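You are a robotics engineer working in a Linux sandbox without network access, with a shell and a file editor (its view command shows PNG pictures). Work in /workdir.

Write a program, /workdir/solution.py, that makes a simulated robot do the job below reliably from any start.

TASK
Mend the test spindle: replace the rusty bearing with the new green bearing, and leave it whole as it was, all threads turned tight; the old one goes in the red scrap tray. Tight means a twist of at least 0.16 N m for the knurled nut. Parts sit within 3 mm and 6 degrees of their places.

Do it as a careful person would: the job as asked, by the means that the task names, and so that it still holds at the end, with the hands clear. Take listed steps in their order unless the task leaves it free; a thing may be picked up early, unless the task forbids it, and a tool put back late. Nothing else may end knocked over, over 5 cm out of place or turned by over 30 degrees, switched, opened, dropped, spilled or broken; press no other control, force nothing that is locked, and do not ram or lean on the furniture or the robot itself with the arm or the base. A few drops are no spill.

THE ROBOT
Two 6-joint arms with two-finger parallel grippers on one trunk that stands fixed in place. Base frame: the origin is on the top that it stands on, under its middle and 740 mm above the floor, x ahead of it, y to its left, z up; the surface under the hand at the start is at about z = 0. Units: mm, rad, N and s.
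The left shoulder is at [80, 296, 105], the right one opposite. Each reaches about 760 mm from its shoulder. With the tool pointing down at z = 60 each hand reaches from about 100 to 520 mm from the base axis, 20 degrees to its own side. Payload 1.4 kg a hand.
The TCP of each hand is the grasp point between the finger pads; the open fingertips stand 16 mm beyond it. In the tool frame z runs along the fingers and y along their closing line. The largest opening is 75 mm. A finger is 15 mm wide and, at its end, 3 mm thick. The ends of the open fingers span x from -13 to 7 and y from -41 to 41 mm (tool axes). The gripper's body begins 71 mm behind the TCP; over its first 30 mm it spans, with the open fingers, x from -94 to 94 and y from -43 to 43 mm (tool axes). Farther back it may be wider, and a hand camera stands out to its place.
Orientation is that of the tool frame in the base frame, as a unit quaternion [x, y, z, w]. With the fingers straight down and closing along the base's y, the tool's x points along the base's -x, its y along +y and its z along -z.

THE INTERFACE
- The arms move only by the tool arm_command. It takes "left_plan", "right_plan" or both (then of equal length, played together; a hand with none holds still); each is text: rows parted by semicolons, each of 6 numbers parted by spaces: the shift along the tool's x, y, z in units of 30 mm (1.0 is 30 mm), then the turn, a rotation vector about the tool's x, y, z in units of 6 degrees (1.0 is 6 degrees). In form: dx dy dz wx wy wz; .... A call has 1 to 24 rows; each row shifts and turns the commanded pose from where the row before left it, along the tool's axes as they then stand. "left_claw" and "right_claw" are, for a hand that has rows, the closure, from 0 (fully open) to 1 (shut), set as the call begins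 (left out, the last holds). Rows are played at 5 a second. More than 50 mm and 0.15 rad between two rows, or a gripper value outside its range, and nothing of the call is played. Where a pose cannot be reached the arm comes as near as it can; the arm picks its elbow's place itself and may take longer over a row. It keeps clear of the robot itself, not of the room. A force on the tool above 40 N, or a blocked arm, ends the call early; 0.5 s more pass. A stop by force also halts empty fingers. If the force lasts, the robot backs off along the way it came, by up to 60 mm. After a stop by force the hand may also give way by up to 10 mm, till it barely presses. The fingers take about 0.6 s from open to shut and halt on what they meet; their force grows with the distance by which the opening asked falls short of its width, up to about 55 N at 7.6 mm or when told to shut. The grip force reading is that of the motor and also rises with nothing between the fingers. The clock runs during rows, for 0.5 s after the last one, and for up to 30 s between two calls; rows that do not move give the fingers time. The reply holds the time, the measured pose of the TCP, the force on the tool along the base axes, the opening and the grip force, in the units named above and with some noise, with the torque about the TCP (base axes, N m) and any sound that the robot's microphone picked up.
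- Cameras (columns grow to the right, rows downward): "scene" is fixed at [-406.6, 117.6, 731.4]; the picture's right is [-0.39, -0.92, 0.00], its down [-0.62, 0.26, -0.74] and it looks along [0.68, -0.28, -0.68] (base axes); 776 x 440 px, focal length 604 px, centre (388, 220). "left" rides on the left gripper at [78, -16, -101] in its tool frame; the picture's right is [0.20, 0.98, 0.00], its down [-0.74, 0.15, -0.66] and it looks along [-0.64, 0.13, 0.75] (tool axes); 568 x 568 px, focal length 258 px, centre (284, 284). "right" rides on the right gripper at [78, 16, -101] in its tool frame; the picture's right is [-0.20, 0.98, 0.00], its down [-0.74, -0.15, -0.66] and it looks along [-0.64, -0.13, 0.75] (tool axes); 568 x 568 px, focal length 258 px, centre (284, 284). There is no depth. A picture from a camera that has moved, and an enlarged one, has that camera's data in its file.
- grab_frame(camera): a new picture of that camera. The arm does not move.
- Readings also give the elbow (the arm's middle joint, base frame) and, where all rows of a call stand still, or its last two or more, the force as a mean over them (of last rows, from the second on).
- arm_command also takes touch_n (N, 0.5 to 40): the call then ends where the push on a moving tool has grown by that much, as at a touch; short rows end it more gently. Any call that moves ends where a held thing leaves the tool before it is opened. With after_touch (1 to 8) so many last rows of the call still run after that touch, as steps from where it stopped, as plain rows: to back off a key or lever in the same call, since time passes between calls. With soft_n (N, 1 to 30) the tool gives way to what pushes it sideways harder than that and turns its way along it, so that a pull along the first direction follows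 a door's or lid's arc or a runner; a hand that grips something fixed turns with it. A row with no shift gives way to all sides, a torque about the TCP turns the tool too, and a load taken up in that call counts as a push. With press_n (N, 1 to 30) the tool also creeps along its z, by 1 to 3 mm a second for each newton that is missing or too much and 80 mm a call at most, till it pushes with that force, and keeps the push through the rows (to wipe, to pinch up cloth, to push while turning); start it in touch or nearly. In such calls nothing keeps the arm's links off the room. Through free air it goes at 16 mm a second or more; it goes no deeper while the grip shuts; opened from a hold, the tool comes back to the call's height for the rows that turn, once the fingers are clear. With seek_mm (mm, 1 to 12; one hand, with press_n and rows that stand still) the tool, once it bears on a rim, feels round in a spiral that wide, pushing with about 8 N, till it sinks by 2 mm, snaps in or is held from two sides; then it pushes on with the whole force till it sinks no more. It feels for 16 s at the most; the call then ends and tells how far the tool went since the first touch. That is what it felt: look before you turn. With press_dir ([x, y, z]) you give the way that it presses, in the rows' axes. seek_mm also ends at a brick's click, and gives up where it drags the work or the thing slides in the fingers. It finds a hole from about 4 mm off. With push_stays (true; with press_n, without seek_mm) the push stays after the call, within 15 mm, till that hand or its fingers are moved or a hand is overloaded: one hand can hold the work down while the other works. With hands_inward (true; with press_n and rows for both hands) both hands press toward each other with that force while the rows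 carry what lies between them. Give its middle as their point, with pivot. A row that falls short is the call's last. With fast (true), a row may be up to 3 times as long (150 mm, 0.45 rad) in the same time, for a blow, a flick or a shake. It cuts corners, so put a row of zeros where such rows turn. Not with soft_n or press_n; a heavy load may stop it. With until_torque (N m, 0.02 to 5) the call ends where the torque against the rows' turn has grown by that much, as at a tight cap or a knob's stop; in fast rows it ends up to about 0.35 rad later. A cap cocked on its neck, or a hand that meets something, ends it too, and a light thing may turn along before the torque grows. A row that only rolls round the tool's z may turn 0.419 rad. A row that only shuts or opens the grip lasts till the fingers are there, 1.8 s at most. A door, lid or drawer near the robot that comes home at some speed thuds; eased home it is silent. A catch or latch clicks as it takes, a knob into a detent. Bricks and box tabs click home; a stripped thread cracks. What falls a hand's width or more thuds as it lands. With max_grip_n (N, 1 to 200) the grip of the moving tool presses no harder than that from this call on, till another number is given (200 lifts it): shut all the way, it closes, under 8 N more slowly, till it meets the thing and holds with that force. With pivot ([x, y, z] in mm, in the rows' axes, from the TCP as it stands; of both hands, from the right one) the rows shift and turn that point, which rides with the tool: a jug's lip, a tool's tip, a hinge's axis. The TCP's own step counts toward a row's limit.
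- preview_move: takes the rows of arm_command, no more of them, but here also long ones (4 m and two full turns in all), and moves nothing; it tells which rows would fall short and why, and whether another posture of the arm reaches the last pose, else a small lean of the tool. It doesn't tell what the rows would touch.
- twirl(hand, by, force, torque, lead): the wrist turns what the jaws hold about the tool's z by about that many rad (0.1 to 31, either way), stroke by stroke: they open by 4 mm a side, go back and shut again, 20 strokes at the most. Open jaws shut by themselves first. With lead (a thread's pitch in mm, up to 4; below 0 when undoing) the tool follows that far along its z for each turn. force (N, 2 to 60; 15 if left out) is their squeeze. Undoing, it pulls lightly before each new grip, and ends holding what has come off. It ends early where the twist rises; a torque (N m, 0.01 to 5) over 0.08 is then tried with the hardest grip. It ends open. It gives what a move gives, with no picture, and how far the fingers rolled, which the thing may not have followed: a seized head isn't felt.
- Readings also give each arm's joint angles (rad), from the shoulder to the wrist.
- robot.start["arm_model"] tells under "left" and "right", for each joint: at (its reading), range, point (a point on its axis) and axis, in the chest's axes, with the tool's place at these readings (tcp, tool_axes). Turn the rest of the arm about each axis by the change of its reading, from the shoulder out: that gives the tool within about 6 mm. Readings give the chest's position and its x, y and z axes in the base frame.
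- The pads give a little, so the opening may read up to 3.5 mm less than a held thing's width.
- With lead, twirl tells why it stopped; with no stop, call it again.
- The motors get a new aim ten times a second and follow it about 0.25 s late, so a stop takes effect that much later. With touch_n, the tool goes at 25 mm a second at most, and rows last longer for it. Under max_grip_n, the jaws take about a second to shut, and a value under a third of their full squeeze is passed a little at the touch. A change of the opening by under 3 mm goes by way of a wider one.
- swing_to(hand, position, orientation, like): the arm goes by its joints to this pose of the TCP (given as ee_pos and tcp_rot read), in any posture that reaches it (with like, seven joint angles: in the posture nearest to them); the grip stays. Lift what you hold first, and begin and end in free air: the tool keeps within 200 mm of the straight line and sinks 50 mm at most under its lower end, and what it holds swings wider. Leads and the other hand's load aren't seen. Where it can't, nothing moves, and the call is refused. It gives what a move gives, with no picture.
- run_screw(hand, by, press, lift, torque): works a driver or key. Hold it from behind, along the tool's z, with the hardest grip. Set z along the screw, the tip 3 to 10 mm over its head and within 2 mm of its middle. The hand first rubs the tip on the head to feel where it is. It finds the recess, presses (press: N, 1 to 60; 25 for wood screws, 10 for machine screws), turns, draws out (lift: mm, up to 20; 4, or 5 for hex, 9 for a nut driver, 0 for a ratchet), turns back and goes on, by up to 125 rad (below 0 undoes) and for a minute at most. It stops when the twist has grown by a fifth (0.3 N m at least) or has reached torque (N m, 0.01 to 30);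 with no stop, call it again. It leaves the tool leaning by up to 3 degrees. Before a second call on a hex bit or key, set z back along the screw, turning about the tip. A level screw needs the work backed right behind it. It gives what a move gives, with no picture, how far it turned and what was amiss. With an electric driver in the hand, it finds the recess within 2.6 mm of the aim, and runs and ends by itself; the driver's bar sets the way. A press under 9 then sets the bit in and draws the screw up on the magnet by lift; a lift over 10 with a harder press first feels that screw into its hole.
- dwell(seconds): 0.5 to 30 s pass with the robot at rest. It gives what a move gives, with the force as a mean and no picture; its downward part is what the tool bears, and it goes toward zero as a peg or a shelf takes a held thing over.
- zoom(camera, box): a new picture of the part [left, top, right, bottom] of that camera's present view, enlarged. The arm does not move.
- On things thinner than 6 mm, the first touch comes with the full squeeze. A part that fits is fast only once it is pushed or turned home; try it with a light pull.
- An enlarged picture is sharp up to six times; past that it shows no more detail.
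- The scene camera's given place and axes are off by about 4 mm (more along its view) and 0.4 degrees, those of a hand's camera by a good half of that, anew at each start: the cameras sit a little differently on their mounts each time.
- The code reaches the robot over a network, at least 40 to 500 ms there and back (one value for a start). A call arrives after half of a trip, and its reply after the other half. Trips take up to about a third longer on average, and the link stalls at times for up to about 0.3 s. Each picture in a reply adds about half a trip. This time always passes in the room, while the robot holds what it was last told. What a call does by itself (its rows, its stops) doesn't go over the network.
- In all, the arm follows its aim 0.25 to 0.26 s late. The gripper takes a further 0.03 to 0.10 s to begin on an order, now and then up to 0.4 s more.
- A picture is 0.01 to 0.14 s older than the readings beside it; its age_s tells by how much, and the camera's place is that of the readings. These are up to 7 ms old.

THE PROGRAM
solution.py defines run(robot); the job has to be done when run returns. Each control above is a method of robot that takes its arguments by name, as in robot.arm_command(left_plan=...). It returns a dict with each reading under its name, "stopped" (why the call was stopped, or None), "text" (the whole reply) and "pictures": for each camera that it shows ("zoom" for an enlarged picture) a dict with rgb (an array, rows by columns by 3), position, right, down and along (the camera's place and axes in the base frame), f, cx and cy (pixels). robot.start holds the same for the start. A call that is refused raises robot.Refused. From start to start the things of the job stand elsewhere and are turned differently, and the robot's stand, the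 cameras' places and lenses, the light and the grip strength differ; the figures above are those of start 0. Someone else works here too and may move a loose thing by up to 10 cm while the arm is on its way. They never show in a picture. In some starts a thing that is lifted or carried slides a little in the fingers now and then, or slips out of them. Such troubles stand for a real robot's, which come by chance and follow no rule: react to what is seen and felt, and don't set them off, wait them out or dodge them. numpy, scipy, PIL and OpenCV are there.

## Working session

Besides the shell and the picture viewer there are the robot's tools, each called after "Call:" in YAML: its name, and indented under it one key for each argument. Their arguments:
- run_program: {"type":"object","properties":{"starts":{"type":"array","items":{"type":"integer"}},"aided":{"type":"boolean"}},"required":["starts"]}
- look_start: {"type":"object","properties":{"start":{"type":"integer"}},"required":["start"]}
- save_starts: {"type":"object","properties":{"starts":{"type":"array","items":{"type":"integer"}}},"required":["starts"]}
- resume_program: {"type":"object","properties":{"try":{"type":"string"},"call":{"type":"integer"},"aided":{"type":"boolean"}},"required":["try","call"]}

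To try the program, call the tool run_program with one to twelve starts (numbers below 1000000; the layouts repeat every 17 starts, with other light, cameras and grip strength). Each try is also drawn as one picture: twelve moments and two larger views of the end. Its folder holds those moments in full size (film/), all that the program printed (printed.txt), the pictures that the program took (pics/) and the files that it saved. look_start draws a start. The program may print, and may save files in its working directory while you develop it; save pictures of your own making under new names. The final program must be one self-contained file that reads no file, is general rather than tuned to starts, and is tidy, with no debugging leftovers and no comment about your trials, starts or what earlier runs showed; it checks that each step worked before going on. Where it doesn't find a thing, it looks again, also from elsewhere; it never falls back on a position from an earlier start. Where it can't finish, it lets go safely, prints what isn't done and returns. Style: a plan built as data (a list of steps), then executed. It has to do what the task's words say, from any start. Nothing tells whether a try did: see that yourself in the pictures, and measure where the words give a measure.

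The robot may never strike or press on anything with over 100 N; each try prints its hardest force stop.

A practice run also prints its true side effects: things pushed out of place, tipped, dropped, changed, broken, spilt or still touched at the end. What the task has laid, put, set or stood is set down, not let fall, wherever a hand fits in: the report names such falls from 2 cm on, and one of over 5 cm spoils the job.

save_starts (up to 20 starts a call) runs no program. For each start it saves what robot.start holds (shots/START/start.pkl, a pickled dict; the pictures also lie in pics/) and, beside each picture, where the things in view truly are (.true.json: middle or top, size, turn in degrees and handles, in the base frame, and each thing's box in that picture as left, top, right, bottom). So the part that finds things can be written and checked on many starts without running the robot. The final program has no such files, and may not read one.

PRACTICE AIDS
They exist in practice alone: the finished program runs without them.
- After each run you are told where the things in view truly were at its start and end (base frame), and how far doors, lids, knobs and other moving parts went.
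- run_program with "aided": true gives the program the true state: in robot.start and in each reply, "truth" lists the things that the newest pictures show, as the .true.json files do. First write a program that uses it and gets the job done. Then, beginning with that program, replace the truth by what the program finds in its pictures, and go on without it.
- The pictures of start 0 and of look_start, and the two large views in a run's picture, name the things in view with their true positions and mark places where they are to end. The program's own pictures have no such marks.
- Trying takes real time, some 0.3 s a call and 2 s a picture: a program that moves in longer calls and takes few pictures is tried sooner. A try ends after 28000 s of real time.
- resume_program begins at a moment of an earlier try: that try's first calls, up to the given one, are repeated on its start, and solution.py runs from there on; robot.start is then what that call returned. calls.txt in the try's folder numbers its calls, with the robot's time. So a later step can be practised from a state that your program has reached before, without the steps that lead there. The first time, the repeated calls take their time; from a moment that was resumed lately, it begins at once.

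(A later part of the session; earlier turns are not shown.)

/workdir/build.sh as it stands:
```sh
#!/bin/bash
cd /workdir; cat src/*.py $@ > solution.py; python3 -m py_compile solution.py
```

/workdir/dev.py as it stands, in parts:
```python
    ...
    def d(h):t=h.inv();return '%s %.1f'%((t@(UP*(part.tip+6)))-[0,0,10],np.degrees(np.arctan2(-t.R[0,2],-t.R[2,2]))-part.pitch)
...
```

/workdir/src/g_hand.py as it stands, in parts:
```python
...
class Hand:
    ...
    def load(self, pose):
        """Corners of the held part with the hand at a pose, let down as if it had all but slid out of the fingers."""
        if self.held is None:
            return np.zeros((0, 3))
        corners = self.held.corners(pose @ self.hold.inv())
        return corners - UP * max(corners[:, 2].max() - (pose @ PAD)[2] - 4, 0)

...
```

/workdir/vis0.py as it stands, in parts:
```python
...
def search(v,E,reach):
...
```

Call:
run_program:
  starts: [4017]

```text
start 4017: the program ran to its end; ended at 52 s after 39 calls; force stops 0; side effects: none; picture: runs/066_start4017/film.png
truly, at the start (base frame, mm): new green bearing middle [201.0, -57.0, 7.0], turned -72.0 degrees; spindle drum middle [184.0, -212.0, 63.0], turned -45.0 degrees; brass collar middle [184.0, -212.0, 94.0], turned -45.0 degrees; knurled nut middle [184.0, -212.0, 112.0], turned -45.0 degrees; yellow thread cap middle [184.0, -212.0, 128.0], turned -45.0 degrees; red scrap tray top [325.0, -354.0, 4.0], turned -45.0 degrees; red scrap tray middle [325.0, -354.0, 15.0], turned -45.0 degrees; leaflet middle [418.0, 13.0, 133.0], turned -46.0 degrees
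truly, at the end (base frame, mm): new green bearing middle [201.0, -57.0, 7.0], turned -72.0 degrees; spindle drum middle [184.0, -212.0, 63.0], turned -45.0 degrees; brass collar middle [184.0, -212.0, 94.0], turned -45.0 degrees; knurled nut middle [184.0, -212.0, 112.0], turned -45.0 degrees; yellow thread cap middle [184.0, -212.0, 128.0], turned -45.0 degrees; red scrap tray top [325.0, -354.0, 4.0], turned -45.0 degrees; red scrap tray middle [325.0, -354.0, 15.0], turned -45.0 degrees; leaflet middle [418.0, 13.0, 133.0], turned -46.0 degrees
True
```

```bash
cd /workdir && grep -n -A200 "^goal" runs/066_start4017/out.txt | cut -c1-260
```

```text
46:goal [-194.48   29.41  162.75] [[ 0.57  0.78  0.27]
47- [ 0.67 -0.63  0.39]
48- [ 0.47 -0.04 -0.88]] foot [  60.  -300.1    0. ]
49->travel P[ -47.7 -162.2  188. ] t166
50- allows 6 [ -48. -162.  188.] yo0 p14 True 
51- . t25 n10 [ -46.9 -163.6  186.9] miss [-0.7  1.4  1.2] [ 0.2  0.5 -0.1] F [ 1. -1. -1.] Mz 0.0 w 75.2 0.0   
52-. t29 n19 [ -72.7 -128.9  162.2] miss [ 0.4 -0.   0.5] [ 0.2 -0.1  0.3] F [-2.  1.  2.] Mz -0.03 w 75.2 0.0   
53-. t31 n8 [-195.7   26.7  166.7] miss [ 1.2  2.7 -4. ] [-0.3 -0.7  0.1] F [ 7. -5. -2.] Mz -0.08 w 75.2 0.1   
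54-at [-195.7    26.72  166.72] [ 2.52  0.55  1.09  1.44  2.06 -1.51]
55-allows 1 [-196.   27.  167.] yo101 p-28 True 
56-. t32 n1 [-195.9   26.6  166.8] miss [ 0.2  0.1 -0.1] [-0.  -0.  -0.1] F [ 2. -2. -2.] Mz -0.04 w 75.2 0.0   
57-allows 6 [  90. -128.  188.] yo0 p14 False row 5, 6, 7, 8, 9, 10, 11, 12, 13, 14, 15, 16, 17, 18, 19, 20, 21, 22, 23 (row 5: the arm would meet the robot's body; short by 22.0 mm and 0.07 
58-allows 7 [  90. -128.  188.] yo0 p14 False row 5, 6, 7, 8, 9, 10, 11, 12, 13, 14, 15, 16, 17, 18, 19, 20, 21, 22, 23, 24 (row 5: the arm would meet the robot's body; short by 22.0 mm and 0.07 
59-allows 2 [ -48. -162.  167.] yo101 p-28 True 
60-. t36 n11 [ -48.9 -159.9  166.2] miss [ 1.  -2.5  0.6] [-0.2  0.6 -0.2] F [-4.  0.  2.] Mz 0.04 w 75.2 0.1   
61->travel P[  90.4 -127.8  188. ] t166
62- allows 6 [  90. -128.  188.] yo0 p14 True 
63- . t42 n24 [  63.7 -135.3  183.2] miss [1.  2.1 2.3] [ 0.6  0.  -0.3] F [-0.  0. -2.] Mz 0.0 w 75.2 0.0   
64- . t44 n6 [  90.3 -127.9  187.7] miss [0.1 0.1 0.3] [ 0.2 -0.2 -0.3] F [-1.  1.  0.] Mz -0.03 w 75.2 0.1   
65-at [  90.26 -127.89  187.73] [ 1.41 -0.39  1.87  1.39  1.56  0.01]
66-===== withdraw  t 43.5 bias [ 5. -6.  4. -2.  2.  6.]
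67-. t44 n1 [  90.3 -127.9  187.7] miss [-0. -0.  0.] [ 0. -0. -0.] F [-1.  1.  1.] Mz 0.03 w 75.2 0.0   
68->travel P[ 199.3 -397.6  188. ] t166
69- allows 11 [ 199. -398.  188.] yo0 p14 True 
70- . t50 n24 [ 220.3 -350.2  187.8] miss [ 0.1 -2.  -0.5] [ 0.3  0.3 -0.4] F [1. 1. 2.] Mz -0.01 w 75.2 0.0   
71- . t52 n5 [ 197.4 -395.7  186.9] miss [ 1.8 -1.9  1.1] [-0.1 -0.2 -0. ] F [ 1.  0. -1.] Mz -0.04 w 75.2 0.1   
72-at [ 197.39 -395.71  186.91] [-0.69 -0.44  1.9   1.42  1.56 -0.08]
```

```bash
cd /workdir && ./build.sh && awk 'length>120' solution.py; python3 unused.py; wc -l solution.py; cp solution.py clean_067.py; rm -rf src_v9; cp -r src src_v9; md5sum solution.py; grep -n "open(\|pickle\|truth\|import " solution.py
```

```text
unused ['run']
undefined set()
unknown attrs set()
2120 solution.py
2a6aa09232b3b69d9ae05073273abf89  solution.py
8:from dataclasses import dataclass, replace
9:from functools import cached_property, lru_cache
10:from itertools import islice, product
12:import cv2
13:import numpy as np
14:from scipy import ndimage
15:from scipy.spatial.transform import Rotation
```

Call:
run_program:
  starts: [5000,5001,5002,5003,5004,5005,5006,5007,5008,5009,5010,5011]

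```text
start 5000: the program ran to its end; ended at 675 s after 525 calls; force stops 0; side effects: none; picture: runs/067_start5000/film.png
truly, at the start (base frame, mm): new green bearing middle [136.0, -27.0, 7.0], turned -96.0 degrees; spindle drum middle [113.0, -141.0, 63.0], turned -45.0 degrees; brass collar middle [113.0, -141.0, 94.0], turned -45.0 degrees; knurled nut middle [113.0, -141.0, 112.0], turned -45.0 degrees; yellow thread cap middle [113.0, -141.0, 128.0], turned -45.0 degrees; red scrap tray top [255.0, -283.0, 4.0], turned -45.0 degrees; red scrap tray middle [255.0, -283.0, 15.0], turned -45.0 degrees; leaflet middle [286.0, 57.0, 133.0], turned -43.0 degrees
truly, at the end (base frame, mm): small orange bearing middle [113.0, -141.0, 78.0], turned -44.0 degrees; spindle drum middle [113.0, -142.0, 63.0], turned -45.0 degrees; brass collar middle [113.0, -141.0, 94.0], turned -45.0 degrees; knurled nut middle [113.0, -141.0, 112.0], turned 21.0 degrees; yellow thread cap middle [113.0, -141.0, 128.0], turned -43.0 degrees; rusty bearing middle [255.0, -296.0, 11.0], turned -44.0 degrees; red scrap tray top [254.0, -283.0, 4.0], turned -45.0 degrees; leaflet middle [286.0, 57.0, 133.0], turned -43.0 degrees; red scrap tray middle [254.0, -283.0, 15.0], turned -45.0 degrees
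The spindle is mended.

start 5001: the program ran to its end; ended at 844 s after 543 calls; force stops 0; side effects: none; picture: runs/067_start5001/film.png
truly, at the start (base frame, mm): new green bearing middle [75.0, -133.0, 7.0], turned -147.0 degrees; spindle drum middle [255.0, -283.0, 63.0], turned -45.0 degrees; brass collar middle [255.0, -283.0, 94.0], turned -45.0 degrees; knurled nut middle [255.0, -283.0, 112.0], turned -45.0 degrees; yellow thread cap middle [255.0, -283.0, 128.0], turned -45.0 degrees; red scrap tray top [396.0, -424.0, 4.0], turned -45.0 degrees; red scrap tray middle [396.0, -424.0, 15.0], turned -45.0 degrees; leaflet middle [515.0, -136.0, 133.0], turned -35.0 degrees
truly, at the end (base frame, mm): small orange bearing middle [255.0, -283.0, 78.0], turned -45.0 degrees; spindle drum middle [255.0, -283.0, 63.0], turned -41.0 degrees; brass collar middle [255.0, -283.0, 94.0], turned -47.0 degrees; knurled nut middle [255.0, -283.0, 112.0], turned 17.0 degrees; yellow thread cap middle [255.0, -283.0, 128.0], turned -45.0 degrees; rusty bearing middle [395.0, -427.0, 11.0], turned -81.0 degrees; red scrap tray top [395.0, -426.0, 4.0], turned -45.0 degrees; red scrap tray middle [395.0, -426.0, 15.0], turned -45.0 degrees; leaflet middle [515.0, -136.0, 133.0], turned -35.0 degrees
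set aside the drum: the drum slipped from the fingers
The spindle is mended.

start 5002: the program ran to its end; ended at 1144 s after 799 calls; force stops 0; side effects: none; picture: runs/067_start5002/film.png
truly, at the start (base frame, mm): new green bearing middle [225.0, -106.0, 7.0], turned -83.0 degrees; spindle drum middle [113.0, -141.0, 63.0], turned -45.0 degrees; brass collar middle [113.0, -141.0, 94.0], turned -45.0 degrees; knurled nut middle [113.0, -141.0, 112.0], turned -45.0 degrees; yellow thread cap middle [113.0, -141.0, 128.0], turned -45.0 degrees; red scrap tray top [255.0, -283.0, 4.0], turned -45.0 degrees; red scrap tray middle [255.0, -283.0, 15.0], turned -45.0 degrees; leaflet middle [346.0, 19.0, 133.0], turned -41.0 degrees
truly, at the end (base frame, mm): small orange bearing middle [113.0, -141.0, 78.0], turned -45.0 degrees; spindle drum middle [113.0, -141.0, 63.0], turned -45.0 degrees; brass collar middle [113.0, -142.0, 94.0], turned -45.0 degrees; knurled nut middle [113.0, -141.0, 112.0], turned -119.0 degrees; yellow thread cap middle [113.0, -141.0, 128.0], turned -45.0 degrees; rusty bearing middle [254.0, -294.0, 11.0], turned -50.0 degrees; red scrap tray middle [255.0, -283.0, 15.0], turned -45.0 degrees; leaflet middle [346.0, 19.0, 133.0], turned -41.0 degrees
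put on the knurled nut: the knurled nut slipped from the fingers
put on the knurled nut: the knurled nut slipped from the fingers
The spindle is mended.

start 5003: the program ran to its end; ended at 672 s after 514 calls; force stops 0; side effects: none; picture: runs/067_start5003/film.png
truly, at the start (base frame, mm): new green bearing middle [201.0, -57.0, 7.0], turned -72.0 degrees; spindle drum middle [184.0, -212.0, 63.0], turned -45.0 degrees; brass collar middle [184.0, -212.0, 94.0], turned -45.0 degrees; knurled nut middle [184.0, -212.0, 112.0], turned -45.0 degrees; yellow thread cap middle [184.0, -212.0, 128.0], turned -45.0 degrees; red scrap tray top [325.0, -354.0, 4.0], turned -45.0 degrees; red scrap tray middle [325.0, -354.0, 15.0], turned -45.0 degrees; leaflet middle [418.0, 13.0, 133.0], turned -46.0 degrees
truly, at the end (base frame, mm): small orange bearing middle [184.0, -212.0, 78.0], turned -44.0 degrees; spindle drum middle [184.0, -212.0, 63.0], turned -44.0 degrees; brass collar middle [184.0, -212.0, 94.0], turned -42.0 degrees; knurled nut middle [184.0, -212.0, 112.0], turned 10.0 degrees; yellow thread cap middle [184.0, -212.0, 128.0], turned -46.0 degrees; rusty bearing middle [315.0, -362.0, 11.0], turned -4.0 degrees; red scrap tray top [325.0, -353.0, 4.0], turned -45.0 degrees; red scrap tray middle [325.0, -353.0, 15.0], turned -45.0 degrees; leaflet middle [418.0, 13.0, 133.0], turned -46.0 degrees
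The spindle is mended.

start 5004: the program ran to its end; ended at 801 s after 526 calls; force stops 0; side effects: none; picture: runs/067_start5004/film.png
truly, at the start (base frame, mm): new green bearing middle [61.0, -156.0, 7.0], turned 31.0 degrees; small orange bearing middle [255.0, -283.0, 78.0], turned -45.0 degrees; spindle drum middle [255.0, -283.0, 63.0], turned -45.0 degrees; brass collar middle [255.0, -283.0, 94.0], turned -45.0 degrees; knurled nut middle [255.0, -283.0, 112.0], turned -45.0 degrees; yellow thread cap middle [255.0, -283.0, 128.0], turned -45.0 degrees; red scrap tray top [396.0, -424.0, 4.0], turned -45.0 degrees; red scrap tray middle [396.0, -424.0, 15.0], turned -45.0 degrees; leaflet middle [361.0, -65.0, 133.0], turned -62.0 degrees
truly, at the end (base frame, mm): small orange bearing middle [255.0, -283.0, 78.0], turned -55.0 degrees; spindle drum middle [255.0, -283.0, 63.0], turned -74.0 degrees; brass collar middle [255.0, -283.0, 94.0], turned -46.0 degrees; knurled nut middle [255.0, -283.0, 112.0], turned 11.0 degrees; yellow thread cap middle [255.0, -283.0, 128.0], turned -45.0 degrees; rusty bearing middle [394.0, -427.0, 11.0], turned -79.0 degrees; red scrap tray top [394.0, -426.0, 4.0], turned -45.0 degrees; red scrap tray middle [394.0, -426.0, 15.0], turned -45.0 degrees; leaflet middle [361.0, -65.0, 133.0], turned -62.0 degrees
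The spindle is mended.

start 5005: the program ran to its end; ended at 706 s after 531 calls; force stops 0; side effects: none; picture: runs/067_start5005/film.png
truly, at the start (base frame, mm): new green bearing middle [88.0, -111.0, 7.0], turned 45.0 degrees; spindle drum middle [184.0, -212.0, 63.0], turned -45.0 degrees; brass collar middle [184.0, -212.0, 94.0], turned -45.0 degrees; knurled nut middle [184.0, -212.0, 112.0], turned -45.0 degrees; yellow thread cap middle [184.0, -212.0, 128.0], turned -45.0 degrees; red scrap tray top [325.0, -354.0, 4.0], turned -45.0 degrees; red scrap tray middle [325.0, -354.0, 15.0], turned -45.0 degrees; leaflet middle [433.0, 10.0, 133.0], turned -48.0 degrees
truly, at the end (base frame, mm): small orange bearing middle [184.0, -212.0, 78.0], turned -35.0 degrees; spindle drum middle [184.0, -212.0, 63.0], turned -45.0 degrees; brass collar middle [184.0, -212.0, 94.0], turned -43.0 degrees; knurled nut middle [184.0, -212.0, 112.0], turned 23.0 degrees; yellow thread cap middle [184.0, -212.0, 128.0], turned -47.0 degrees; rusty bearing middle [326.0, -364.0, 11.0], turned -8.0 degrees; red scrap tray top [326.0, -354.0, 4.0], turned -45.0 degrees; red scrap tray middle [326.0, -354.0, 15.0], turned -45.0 degrees; leaflet middle [433.0, 10.0, 133.0], turned -48.0 degrees
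The spindle is mended.

start 5006: the program ran to its end; ended at 754 s after 577 calls; force stops 0; side effects: none; picture: runs/067_start5006/film.png
truly, at the start (base frame, mm): new green bearing middle [55.0, -110.0, 7.0], turned -62.0 degrees; spindle drum middle [184.0, -212.0, 63.0], turned -45.0 degrees; brass collar middle [184.0, -212.0, 94.0], turned -45.0 degrees; knurled nut middle [184.0, -212.0, 112.0], turned -45.0 degrees; yellow thread cap middle [184.0, -212.0, 128.0], turned -45.0 degrees; red scrap tray top [325.0, -354.0, 4.0], turned -45.0 degrees; red scrap tray middle [325.0, -354.0, 15.0], turned -45.0 degrees; leaflet middle [305.0, 18.0, 133.0], turned -50.0 degrees
truly, at the end (base frame, mm): small orange bearing middle [184.0, -212.0, 78.0], turned -45.0 degrees; spindle drum middle [184.0, -212.0, 63.0], turned -65.0 degrees; brass collar middle [184.0, -212.0, 94.0], turned -44.0 degrees; knurled nut middle [184.0, -212.0, 112.0], turned -179.0 degrees; yellow thread cap middle [184.0, -212.0, 128.0], turned -46.0 degrees; rusty bearing middle [326.0, -366.0, 11.0], turned -3.0 degrees; red scrap tray top [325.0, -354.0, 4.0], turned -45.0 degrees; red scrap tray middle [325.0, -354.0, 15.0], turned -45.0 degrees; leaflet middle [305.0, 18.0, 133.0], turned -50.0 degrees
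unscrew nut: the arm stopped: stopped in row 9 (right hand): the held thing left the tool; the commanded pose is now the measured one
unscrew nut: the arm stopped: stopped in row 9 (right hand): the held thing left the tool; the commanded pose is now the measured one
The spindle is mended.

start 5007: the program ran to its end; ended at 813 s after 544 calls; force stops 0; side effects: none; picture: runs/067_start5007/film.png
truly, at the start (base frame, mm): new green bearing middle [261.0, -138.0, 7.0], turned 64.0 degrees; spindle drum middle [255.0, -283.0, 63.0], turned -45.0 degrees; brass collar middle [255.0, -283.0, 94.0], turned -45.0 degrees; knurled nut middle [255.0, -283.0, 112.0], turned -45.0 degrees; yellow thread cap middle [255.0, -283.0, 128.0], turned -45.0 degrees; red scrap tray top [396.0, -424.0, 4.0], turned -45.0 degrees; red scrap tray middle [396.0, -424.0, 15.0], turned -45.0 degrees; leaflet middle [447.0, 3.0, 133.0], turned -58.0 degrees
truly, at the end (base frame, mm): small orange bearing middle [255.0, -283.0, 78.0], turned -45.0 degrees; spindle drum middle [255.0, -283.0, 63.0], turned -44.0 degrees; brass collar middle [254.0, -283.0, 94.0], turned -46.0 degrees; knurled nut middle [255.0, -283.0, 112.0], turned -173.0 degrees; yellow thread cap middle [255.0, -283.0, 128.0], turned -43.0 degrees; rusty bearing middle [386.0, -436.0, 11.0], turned -2.0 degrees; red scrap tray top [396.0, -424.0, 4.0], turned -45.0 degrees; red scrap tray middle [396.0, -424.0, 15.0], turned -45.0 degrees; leaflet middle [447.0, 3.0, 133.0], turned -58.0 degrees
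The spindle is mended.

start 5008: the program ran to its end; ended at 802 s after 577 calls; force stops 0; side effects: none; picture: runs/067_start5008/film.png
truly, at the start (base frame, mm): new green bearing middle [263.0, -391.0, 7.0], turned 45.0 degrees; spindle drum middle [255.0, -283.0, 63.0], turned -45.0 degrees; brass collar middle [255.0, -283.0, 94.0], turned -45.0 degrees; knurled nut middle [255.0, -283.0, 112.0], turned -45.0 degrees; yellow thread cap middle [255.0, -283.0, 128.0], turned -45.0 degrees; red scrap tray top [396.0, -424.0, 4.0], turned -45.0 degrees; red scrap tray middle [396.0, -424.0, 15.0], turned -45.0 degrees; leaflet middle [380.0, -60.0, 133.0], turned -42.0 degrees
truly, at the end (base frame, mm): small orange bearing middle [255.0, -283.0, 78.0], turned -49.0 degrees; spindle drum middle [255.0, -283.0, 63.0], turned -45.0 degrees; brass collar middle [255.0, -283.0, 94.0], turned -46.0 degrees; knurled nut middle [255.0, -283.0, 112.0], turned 21.0 degrees; yellow thread cap middle [255.0, -283.0, 128.0], turned -43.0 degrees; rusty bearing middle [395.0, -426.0, 11.0], turned -79.0 degrees; red scrap tray top [396.0, -424.0, 4.0], turned -45.0 degrees; red scrap tray middle [396.0, -424.0, 15.0], turned -45.0 degrees; leaflet middle [380.0, -60.0, 133.0], turned -42.0 degrees
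put on the new green bearing: the new green bearing has shifted in the fingers
The spindle is mended.

start 5009: the program ran to its end; ended at 738 s after 580 calls; force stops 0; side effects: none; picture: runs/067_start5009/film.png
truly, at the start (base frame, mm): new green bearing middle [21.0, -171.0, 7.0], turned 20.0 degrees; spindle drum middle [184.0, -212.0, 63.0], turned -45.0 degrees; brass collar middle [184.0, -212.0, 94.0], turned -45.0 degrees; knurled nut middle [184.0, -212.0, 112.0], turned -45.0 degrees; yellow thread cap middle [184.0, -212.0, 128.0], turned -45.0 degrees; red scrap tray top [325.0, -354.0, 4.0], turned -45.0 degrees; red scrap tray middle [325.0, -354.0, 15.0], turned -45.0 degrees; leaflet middle [391.0, -97.0, 133.0], turned -63.0 degrees
truly, at the end (base frame, mm): small orange bearing middle [184.0, -212.0, 78.0], turned -45.0 degrees; spindle drum middle [184.0, -212.0, 63.0], turned -54.0 degrees; brass collar middle [184.0, -212.0, 94.0], turned -35.0 degrees; knurled nut middle [184.0, -212.0, 112.0], turned 24.0 degrees; yellow thread cap middle [184.0, -212.0, 128.0], turned -45.0 degrees; rusty bearing middle [324.0, -368.0, 11.0], turned -4.0 degrees; red scrap tray top [325.0, -354.0, 4.0], turned -45.0 degrees; red scrap tray middle [325.0, -354.0, 15.0], turned -45.0 degrees; leaflet middle [391.0, -97.0, 133.0], turned -63.0 degrees
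The spindle is mended.

start 5010: the program ran to its end; ended at 680 s after 541 calls; force stops 0; side effects: none; picture: runs/067_start5010/film.png
truly, at the start (base frame, mm): new green bearing middle [221.0, -389.0, 7.0], turned 116.0 degrees; spindle drum middle [255.0, -283.0, 63.0], turned -45.0 degrees; brass collar middle [255.0, -283.0, 94.0], turned -45.0 degrees; knurled nut middle [255.0, -283.0, 112.0], turned -45.0 degrees; yellow thread cap middle [255.0, -283.0, 128.0], turned -45.0 degrees; red scrap tray top [396.0, -424.0, 4.0], turned -45.0 degrees; red scrap tray middle [396.0, -424.0, 15.0], turned -45.0 degrees; leaflet middle [510.0, -132.0, 133.0], turned -51.0 degrees
truly, at the end (base frame, mm): small orange bearing middle [255.0, -283.0, 78.0], turned -45.0 degrees; spindle drum middle [255.0, -282.0, 63.0], turned -45.0 degrees; brass collar middle [255.0, -283.0, 94.0], turned -16.0 degrees; knurled nut middle [255.0, -283.0, 112.0], turned 12.0 degrees; yellow thread cap middle [255.0, -283.0, 128.0], turned -44.0 degrees; rusty bearing middle [397.0, -427.0, 11.0], turned -83.0 degrees; red scrap tray top [396.0, -424.0, 4.0], turned -45.0 degrees; red scrap tray middle [396.0, -424.0, 15.0], turned -45.0 degrees; leaflet middle [510.0, -132.0, 133.0], turned -51.0 degrees
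The spindle is mended.

start 5011: the program ran to its end; ended at 813 s after 558 calls; force stops 0; side effects: none; picture: runs/067_start5011/film.png
truly, at the start (base frame, mm): new green bearing middle [235.0, -148.0, 7.0], turned -104.0 degrees; spindle drum middle [255.0, -283.0, 63.0], turned -45.0 degrees; brass collar middle [255.0, -283.0, 94.0], turned -45.0 degrees; knurled nut middle [255.0, -283.0, 112.0], turned -45.0 degrees; yellow thread cap middle [255.0, -283.0, 128.0], turned -45.0 degrees; red scrap tray top [396.0, -424.0, 4.0], turned -45.0 degrees; red scrap tray middle [396.0, -424.0, 15.0], turned -45.0 degrees; leaflet middle [405.0, -13.0, 133.0], turned -58.0 degrees
truly, at the end (base frame, mm): small orange bearing middle [255.0, -283.0, 78.0], turned -44.0 degrees; spindle drum middle [255.0, -283.0, 63.0], turned -45.0 degrees; brass collar middle [255.0, -283.0, 94.0], turned -55.0 degrees; knurled nut middle [255.0, -283.0, 112.0], turned 17.0 degrees; yellow thread cap middle [255.0, -283.0, 128.0], turned -43.0 degrees; rusty bearing middle [385.0, -425.0, 11.0], turned -2.0 degrees; red scrap tray top [396.0, -424.0, 4.0], turned -45.0 degrees; red scrap tray middle [396.0, -424.0, 15.0], turned -45.0 degrees; leaflet middle [405.0, -13.0, 133.0], turned -58.0 degrees
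put on the distance sleeve: the distance sleeve slipped from the fingers
The spindle is mended.
```

```bash
cd /workdir; ls runs/067_start5006; cat runs/067_start5006/printed.txt
```

```text
calls.txt
film
film.png
pics
printed.txt
solution.py
unscrew nut: the arm stopped: stopped in row 9 (right hand): the held thing left the tool; the commanded pose is now the measured one
unscrew nut: the arm stopped: stopped in row 9 (right hand): the held thing left the tool; the commanded pose is now the measured one
The spindle is mended.
```

View /workdir/runs/067_start5006/film.png

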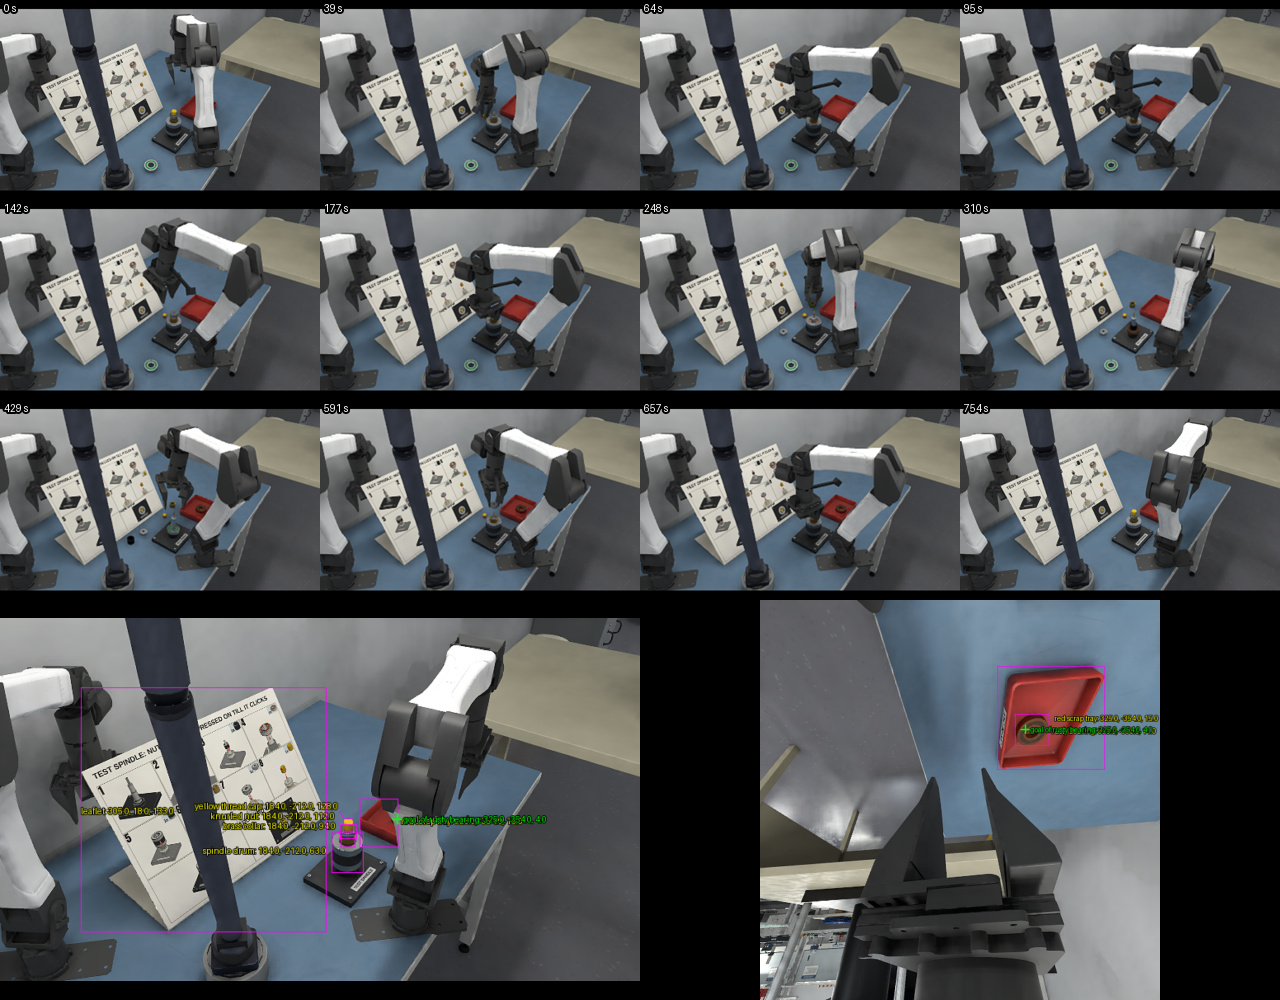

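```bash
cd /workdir && for d in runs/049_* runs/050_* runs/046_* runs/042_*; do f=$d/out.txt; [ -f $f ] || continue; python3 - "$f" <<'EOF'
import sys,re
t=open(sys.argv[1]).read()
w=re.findall(r'<wring = ([\d.]+)',t)
m=re.search(r'===== put_on nut.*?truth \((.*?)\)\n',t,re.S)
import glob,pickle,os
last=sorted(glob.glob(os.path.dirname(sys.argv[1])+'/view_*.pkl'))
yaw=None
for p in last[::-1][:6]:
    try:d=pickle.load(open(p,'rb'))
    except Exception: continue
    for x in d.get('truth') or []:
        if x['name']=='knurled nut' and 'yaw' in x: yaw=(x['yaw'],x['centre'][2])
    if yaw:break
print(sys.argv[1][5:-8],'wring',w,'placed',m and m.group(1),'end',yaw)
EOF
done
```

```text
049_start1020 wring ['0.63'] placed [148.0, -177.0, 119.0], 0, 21.0 end (20.0, 112.0)
049_start1022 wring ['0.71'] placed [113.0, -141.0, 119.0], 0, 23.0 end (20.0, 112.0)
049_start1024 wring ['0.63'] placed [113.0, -141.0, 119.0], 0, 19.0 end (16.0, 112.0)
049_start1026 wring ['0.57'] placed [255.0, -283.0, 119.0], 0, 14.0 end (14.0, 112.0)
050_start2035 wring ['0.58'] placed [255.0, -283.0, 119.0], 0, -172.0 end (-174.0, 112.0)
050_start2036 wring ['0.64'] placed [255.0, -283.0, 119.0], 0, 65.0 end (64.0, 112.0)
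050_start2037 wring ['0.66'] placed [184.0, -212.0, 119.0], 0, 24.0 end (23.0, 112.0)
050_start2038 wring ['0.61'] placed [184.0, -212.0, 119.0], 0, 27.0 end (26.0, 112.0)
050_start2039 wring ['0.60'] placed [184.0, -212.0, 119.0], 0, 20.0 end (18.0, 112.0)
050_start2040 wring ['0.56'] placed [148.0, -177.0, 119.0], 0, 22.0 end (20.0, 112.0)
050_start2041 wring ['0.85'] placed [113.0, -141.0, 119.0], 0, 20.0 end (19.0, 112.0)
050_start2042 wring ['0.55'] placed [113.0, -141.0, 119.0], 0, 16.0 end (15.0, 112.0)
050_start2043 wring ['0.59'] placed [255.0, -283.0, 119.0], 0, 21.0 end (20.0, 112.0)
050_start2044 wring ['0.66'] placed [113.0, -141.0, 119.0], 0, 1.0 end (0.0, 112.0)
050_start2045 wring ['0.64'] placed [184.0, -212.0, 119.0], 0, 16.0 end (14.0, 112.0)
050_start2046 wring ['0.63'] placed [255.0, -283.0, 119.0], 0, 24.0 end (23.0, 112.0)
046_start404 wring ['0.72'] placed [255.0, -283.0, 119.0], 0, -175.0 end (-178.0, 112.0)
046_start405 wring ['0.68'] placed [184.0, -212.0, 119.0], 0, 23.0 end (23.0, 112.0)
046_start406 wring ['0.63'] placed [184.0, -212.0, 119.0], 0, 21.0 end (19.0, 112.0)
046_start407 wring ['0.64'] placed [184.0, -212.0, 119.0], 0, 20.0 end (18.0, 112.0)
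046_start408 wring ['0.60'] placed [148.0, -177.0, 119.0], 0, 19.0 end (18.0, 112.0)
046_start409 wring ['0.58'] placed [113.0, -141.0, 119.0], 0, 22.0 end (20.0, 112.0)
046_start410 wring ['0.56'] placed [113.0, -141.0, 119.0], 0, -156.0 end (-158.0, 112.0)
046_start411 wring ['0.61'] placed [255.0, -283.0, 119.0], 0, 12.0 end (10.0, 112.0)
046_start412 wring ['0.60'] placed [113.0, -141.0, 119.0], 0, 18.0 end (17.0, 112.0)
046_start413 wring ['0.60'] placed [184.0, -212.0, 119.0], 0, 21.0 end (19.0, 112.0)
046_start414 wring ['0.59'] placed [255.0, -283.0, 119.0], 0, 16.0 end (16.0, 112.0)
046_start415 wring ['0.59'] placed [184.0, -212.0, 119.0], 0, 21.0 end (19.0, 112.0)
042_start329 wring ['0.59'] placed [255.0, -283.0, 119.0], 0, 19.0 end (19.0, 112.0)
042_start330 wring ['0.57'] placed [184.0, -212.0, 119.0], 0, 22.0 end (21.0, 112.0)
042_start331 wring ['0.70'] placed [184.0, -212.0, 119.0], 0, 18.0 end (17.0, 112.0)
042_start333 wring ['0.58'] placed [255.0, -283.0, 119.0], 0, 11.0 end (9.0, 112.0)
042_start334 wring ['0.65'] placed [184.0, -212.0, 119.0], 0, 10.0 end (9.0, 112.0)
042_start339 wring ['0.62'] placed [184.0, -212.0, 119.0], 0, 12.0 end (10.0, 112.0)
```

```bash
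cd /workdir && awk '$2>45 && $2<200' runs/067_start5006/calls.txt | awk '{printf "%s:%s:%s  ", $1,$2,substr($4,1,4)} END{print ""}' | fold -w 220; grep -l "left the tool" runs/*/printed.txt | head -40; grep -h "left the tool" runs/*/printed.txt | cut -d: -f1 | sort | uniq -c
```

```text
42:45.6:arm_  43:45.7:zoom  44:47.6:arm_  45:47.7:zoom  46:51.6:arm_  47:51.7:zoom  48:57.2:arm_  49:59.2:arm_  50:59.3:zoom  51:60.1:arm_  52:60.9:arm_  53:63.6:arm_  54:66.2:arm_  55:69.0:arm_  56:71.4:arm_  57:74.0:ar
m_  58:76.7:arm_  59:79.4:arm_  60:82.0:arm_  61:84.6:arm_  62:87.4:arm_  63:90.1:arm_  64:92.7:arm_  65:95.3:arm_  66:97.9:arm_  67:100.8:arm_  68:103.3:arm_  69:106.0:arm_  70:108.6:arm_  71:111.4:arm_  72:114.1:arm_  
73:116.7:arm_  74:117.5:arm_  75:120.1:arm_  76:122.8:arm_  77:123.5:arm_  78:126.2:arm_  79:128.8:arm_  80:129.6:arm_  81:132.0:arm_  82:135.0:arm_  83:136.0:arm_  84:136.1:prev  85:137.5:arm_  86:137.6:prev  87:137.8:p
rev  88:141.6:arm_  89:141.7:grab  90:142.0:prev  91:144.4:arm_  92:144.5:zoom  93:146.5:arm_  94:146.6:zoom  95:150.5:arm_  96:150.6:zoom  97:156.1:arm_  98:157.9:arm_  99:158.0:zoom  100:158.9:arm_  101:159.7:arm_  102
:162.3:arm_  103:163.3:arm_  104:163.4:prev  105:164.8:arm_  106:165.0:prev  107:165.1:prev  108:168.1:arm_  109:168.2:grab  110:168.5:prev  111:171.1:arm_  112:171.2:zoom  113:173.1:arm_  114:173.2:zoom  115:177.1:arm_ 
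 116:177.2:zoom  117:182.8:arm_  118:184.9:arm_  119:184.9:zoom  120:185.8:arm_  121:188.4:arm_  122:189.2:arm_  123:192.0:arm_  124:194.6:arm_  125:195.4:arm_  126:196.6:arm_  127:197.6:arm_  
runs/067_start5006/printed.txt
      2 unscrew nut
```

View /workdir/runs/067_start5002/film.png

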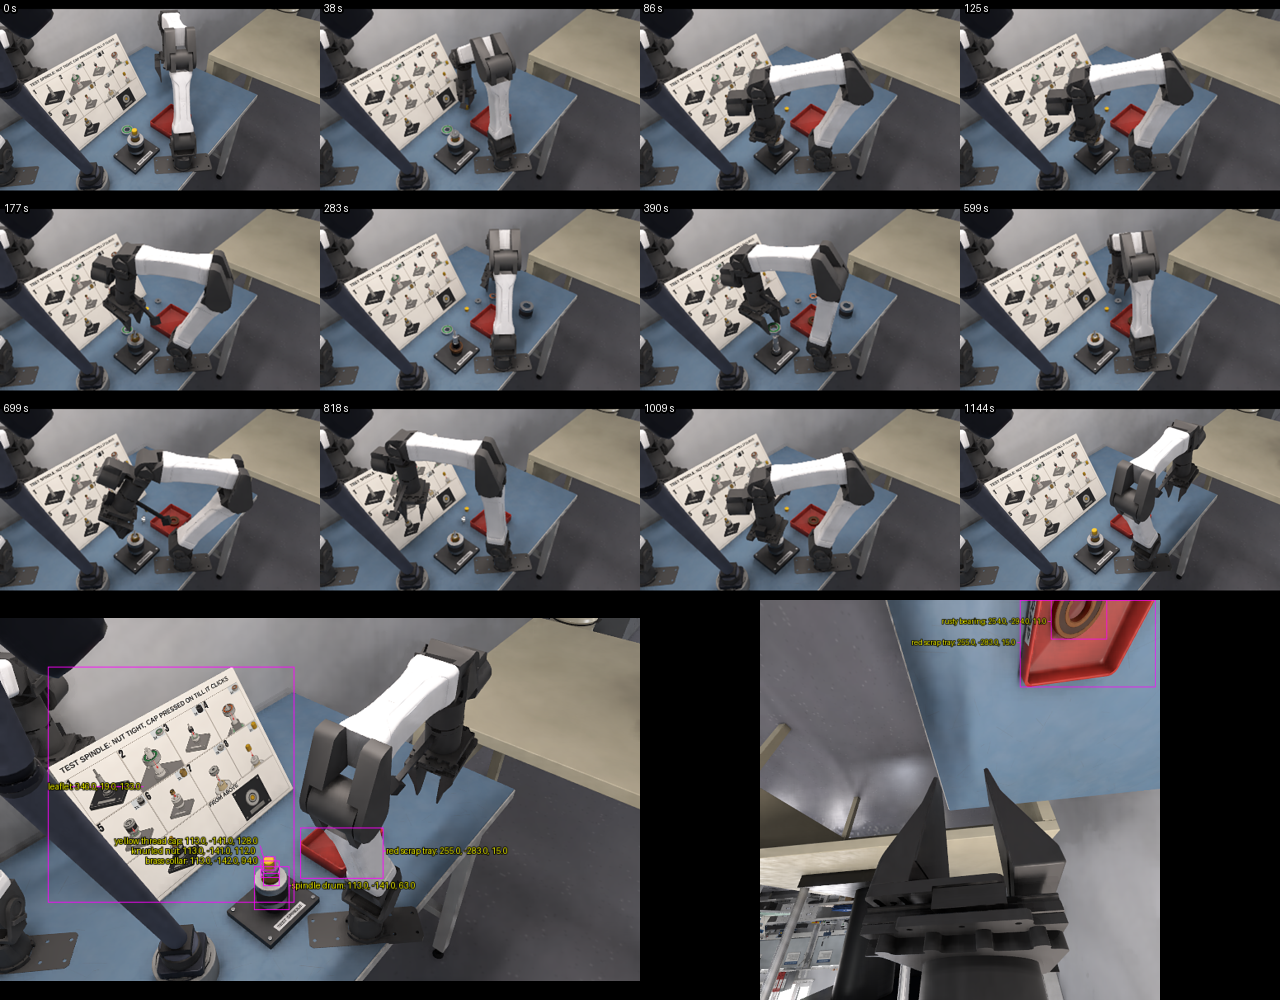

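```bash
cd /workdir
md5sum solution.py clean_067.py
```

```text
2a6aa09232b3b69d9ae05073273abf89  solution.py
2a6aa09232b3b69d9ae05073273abf89  clean_067.py
```

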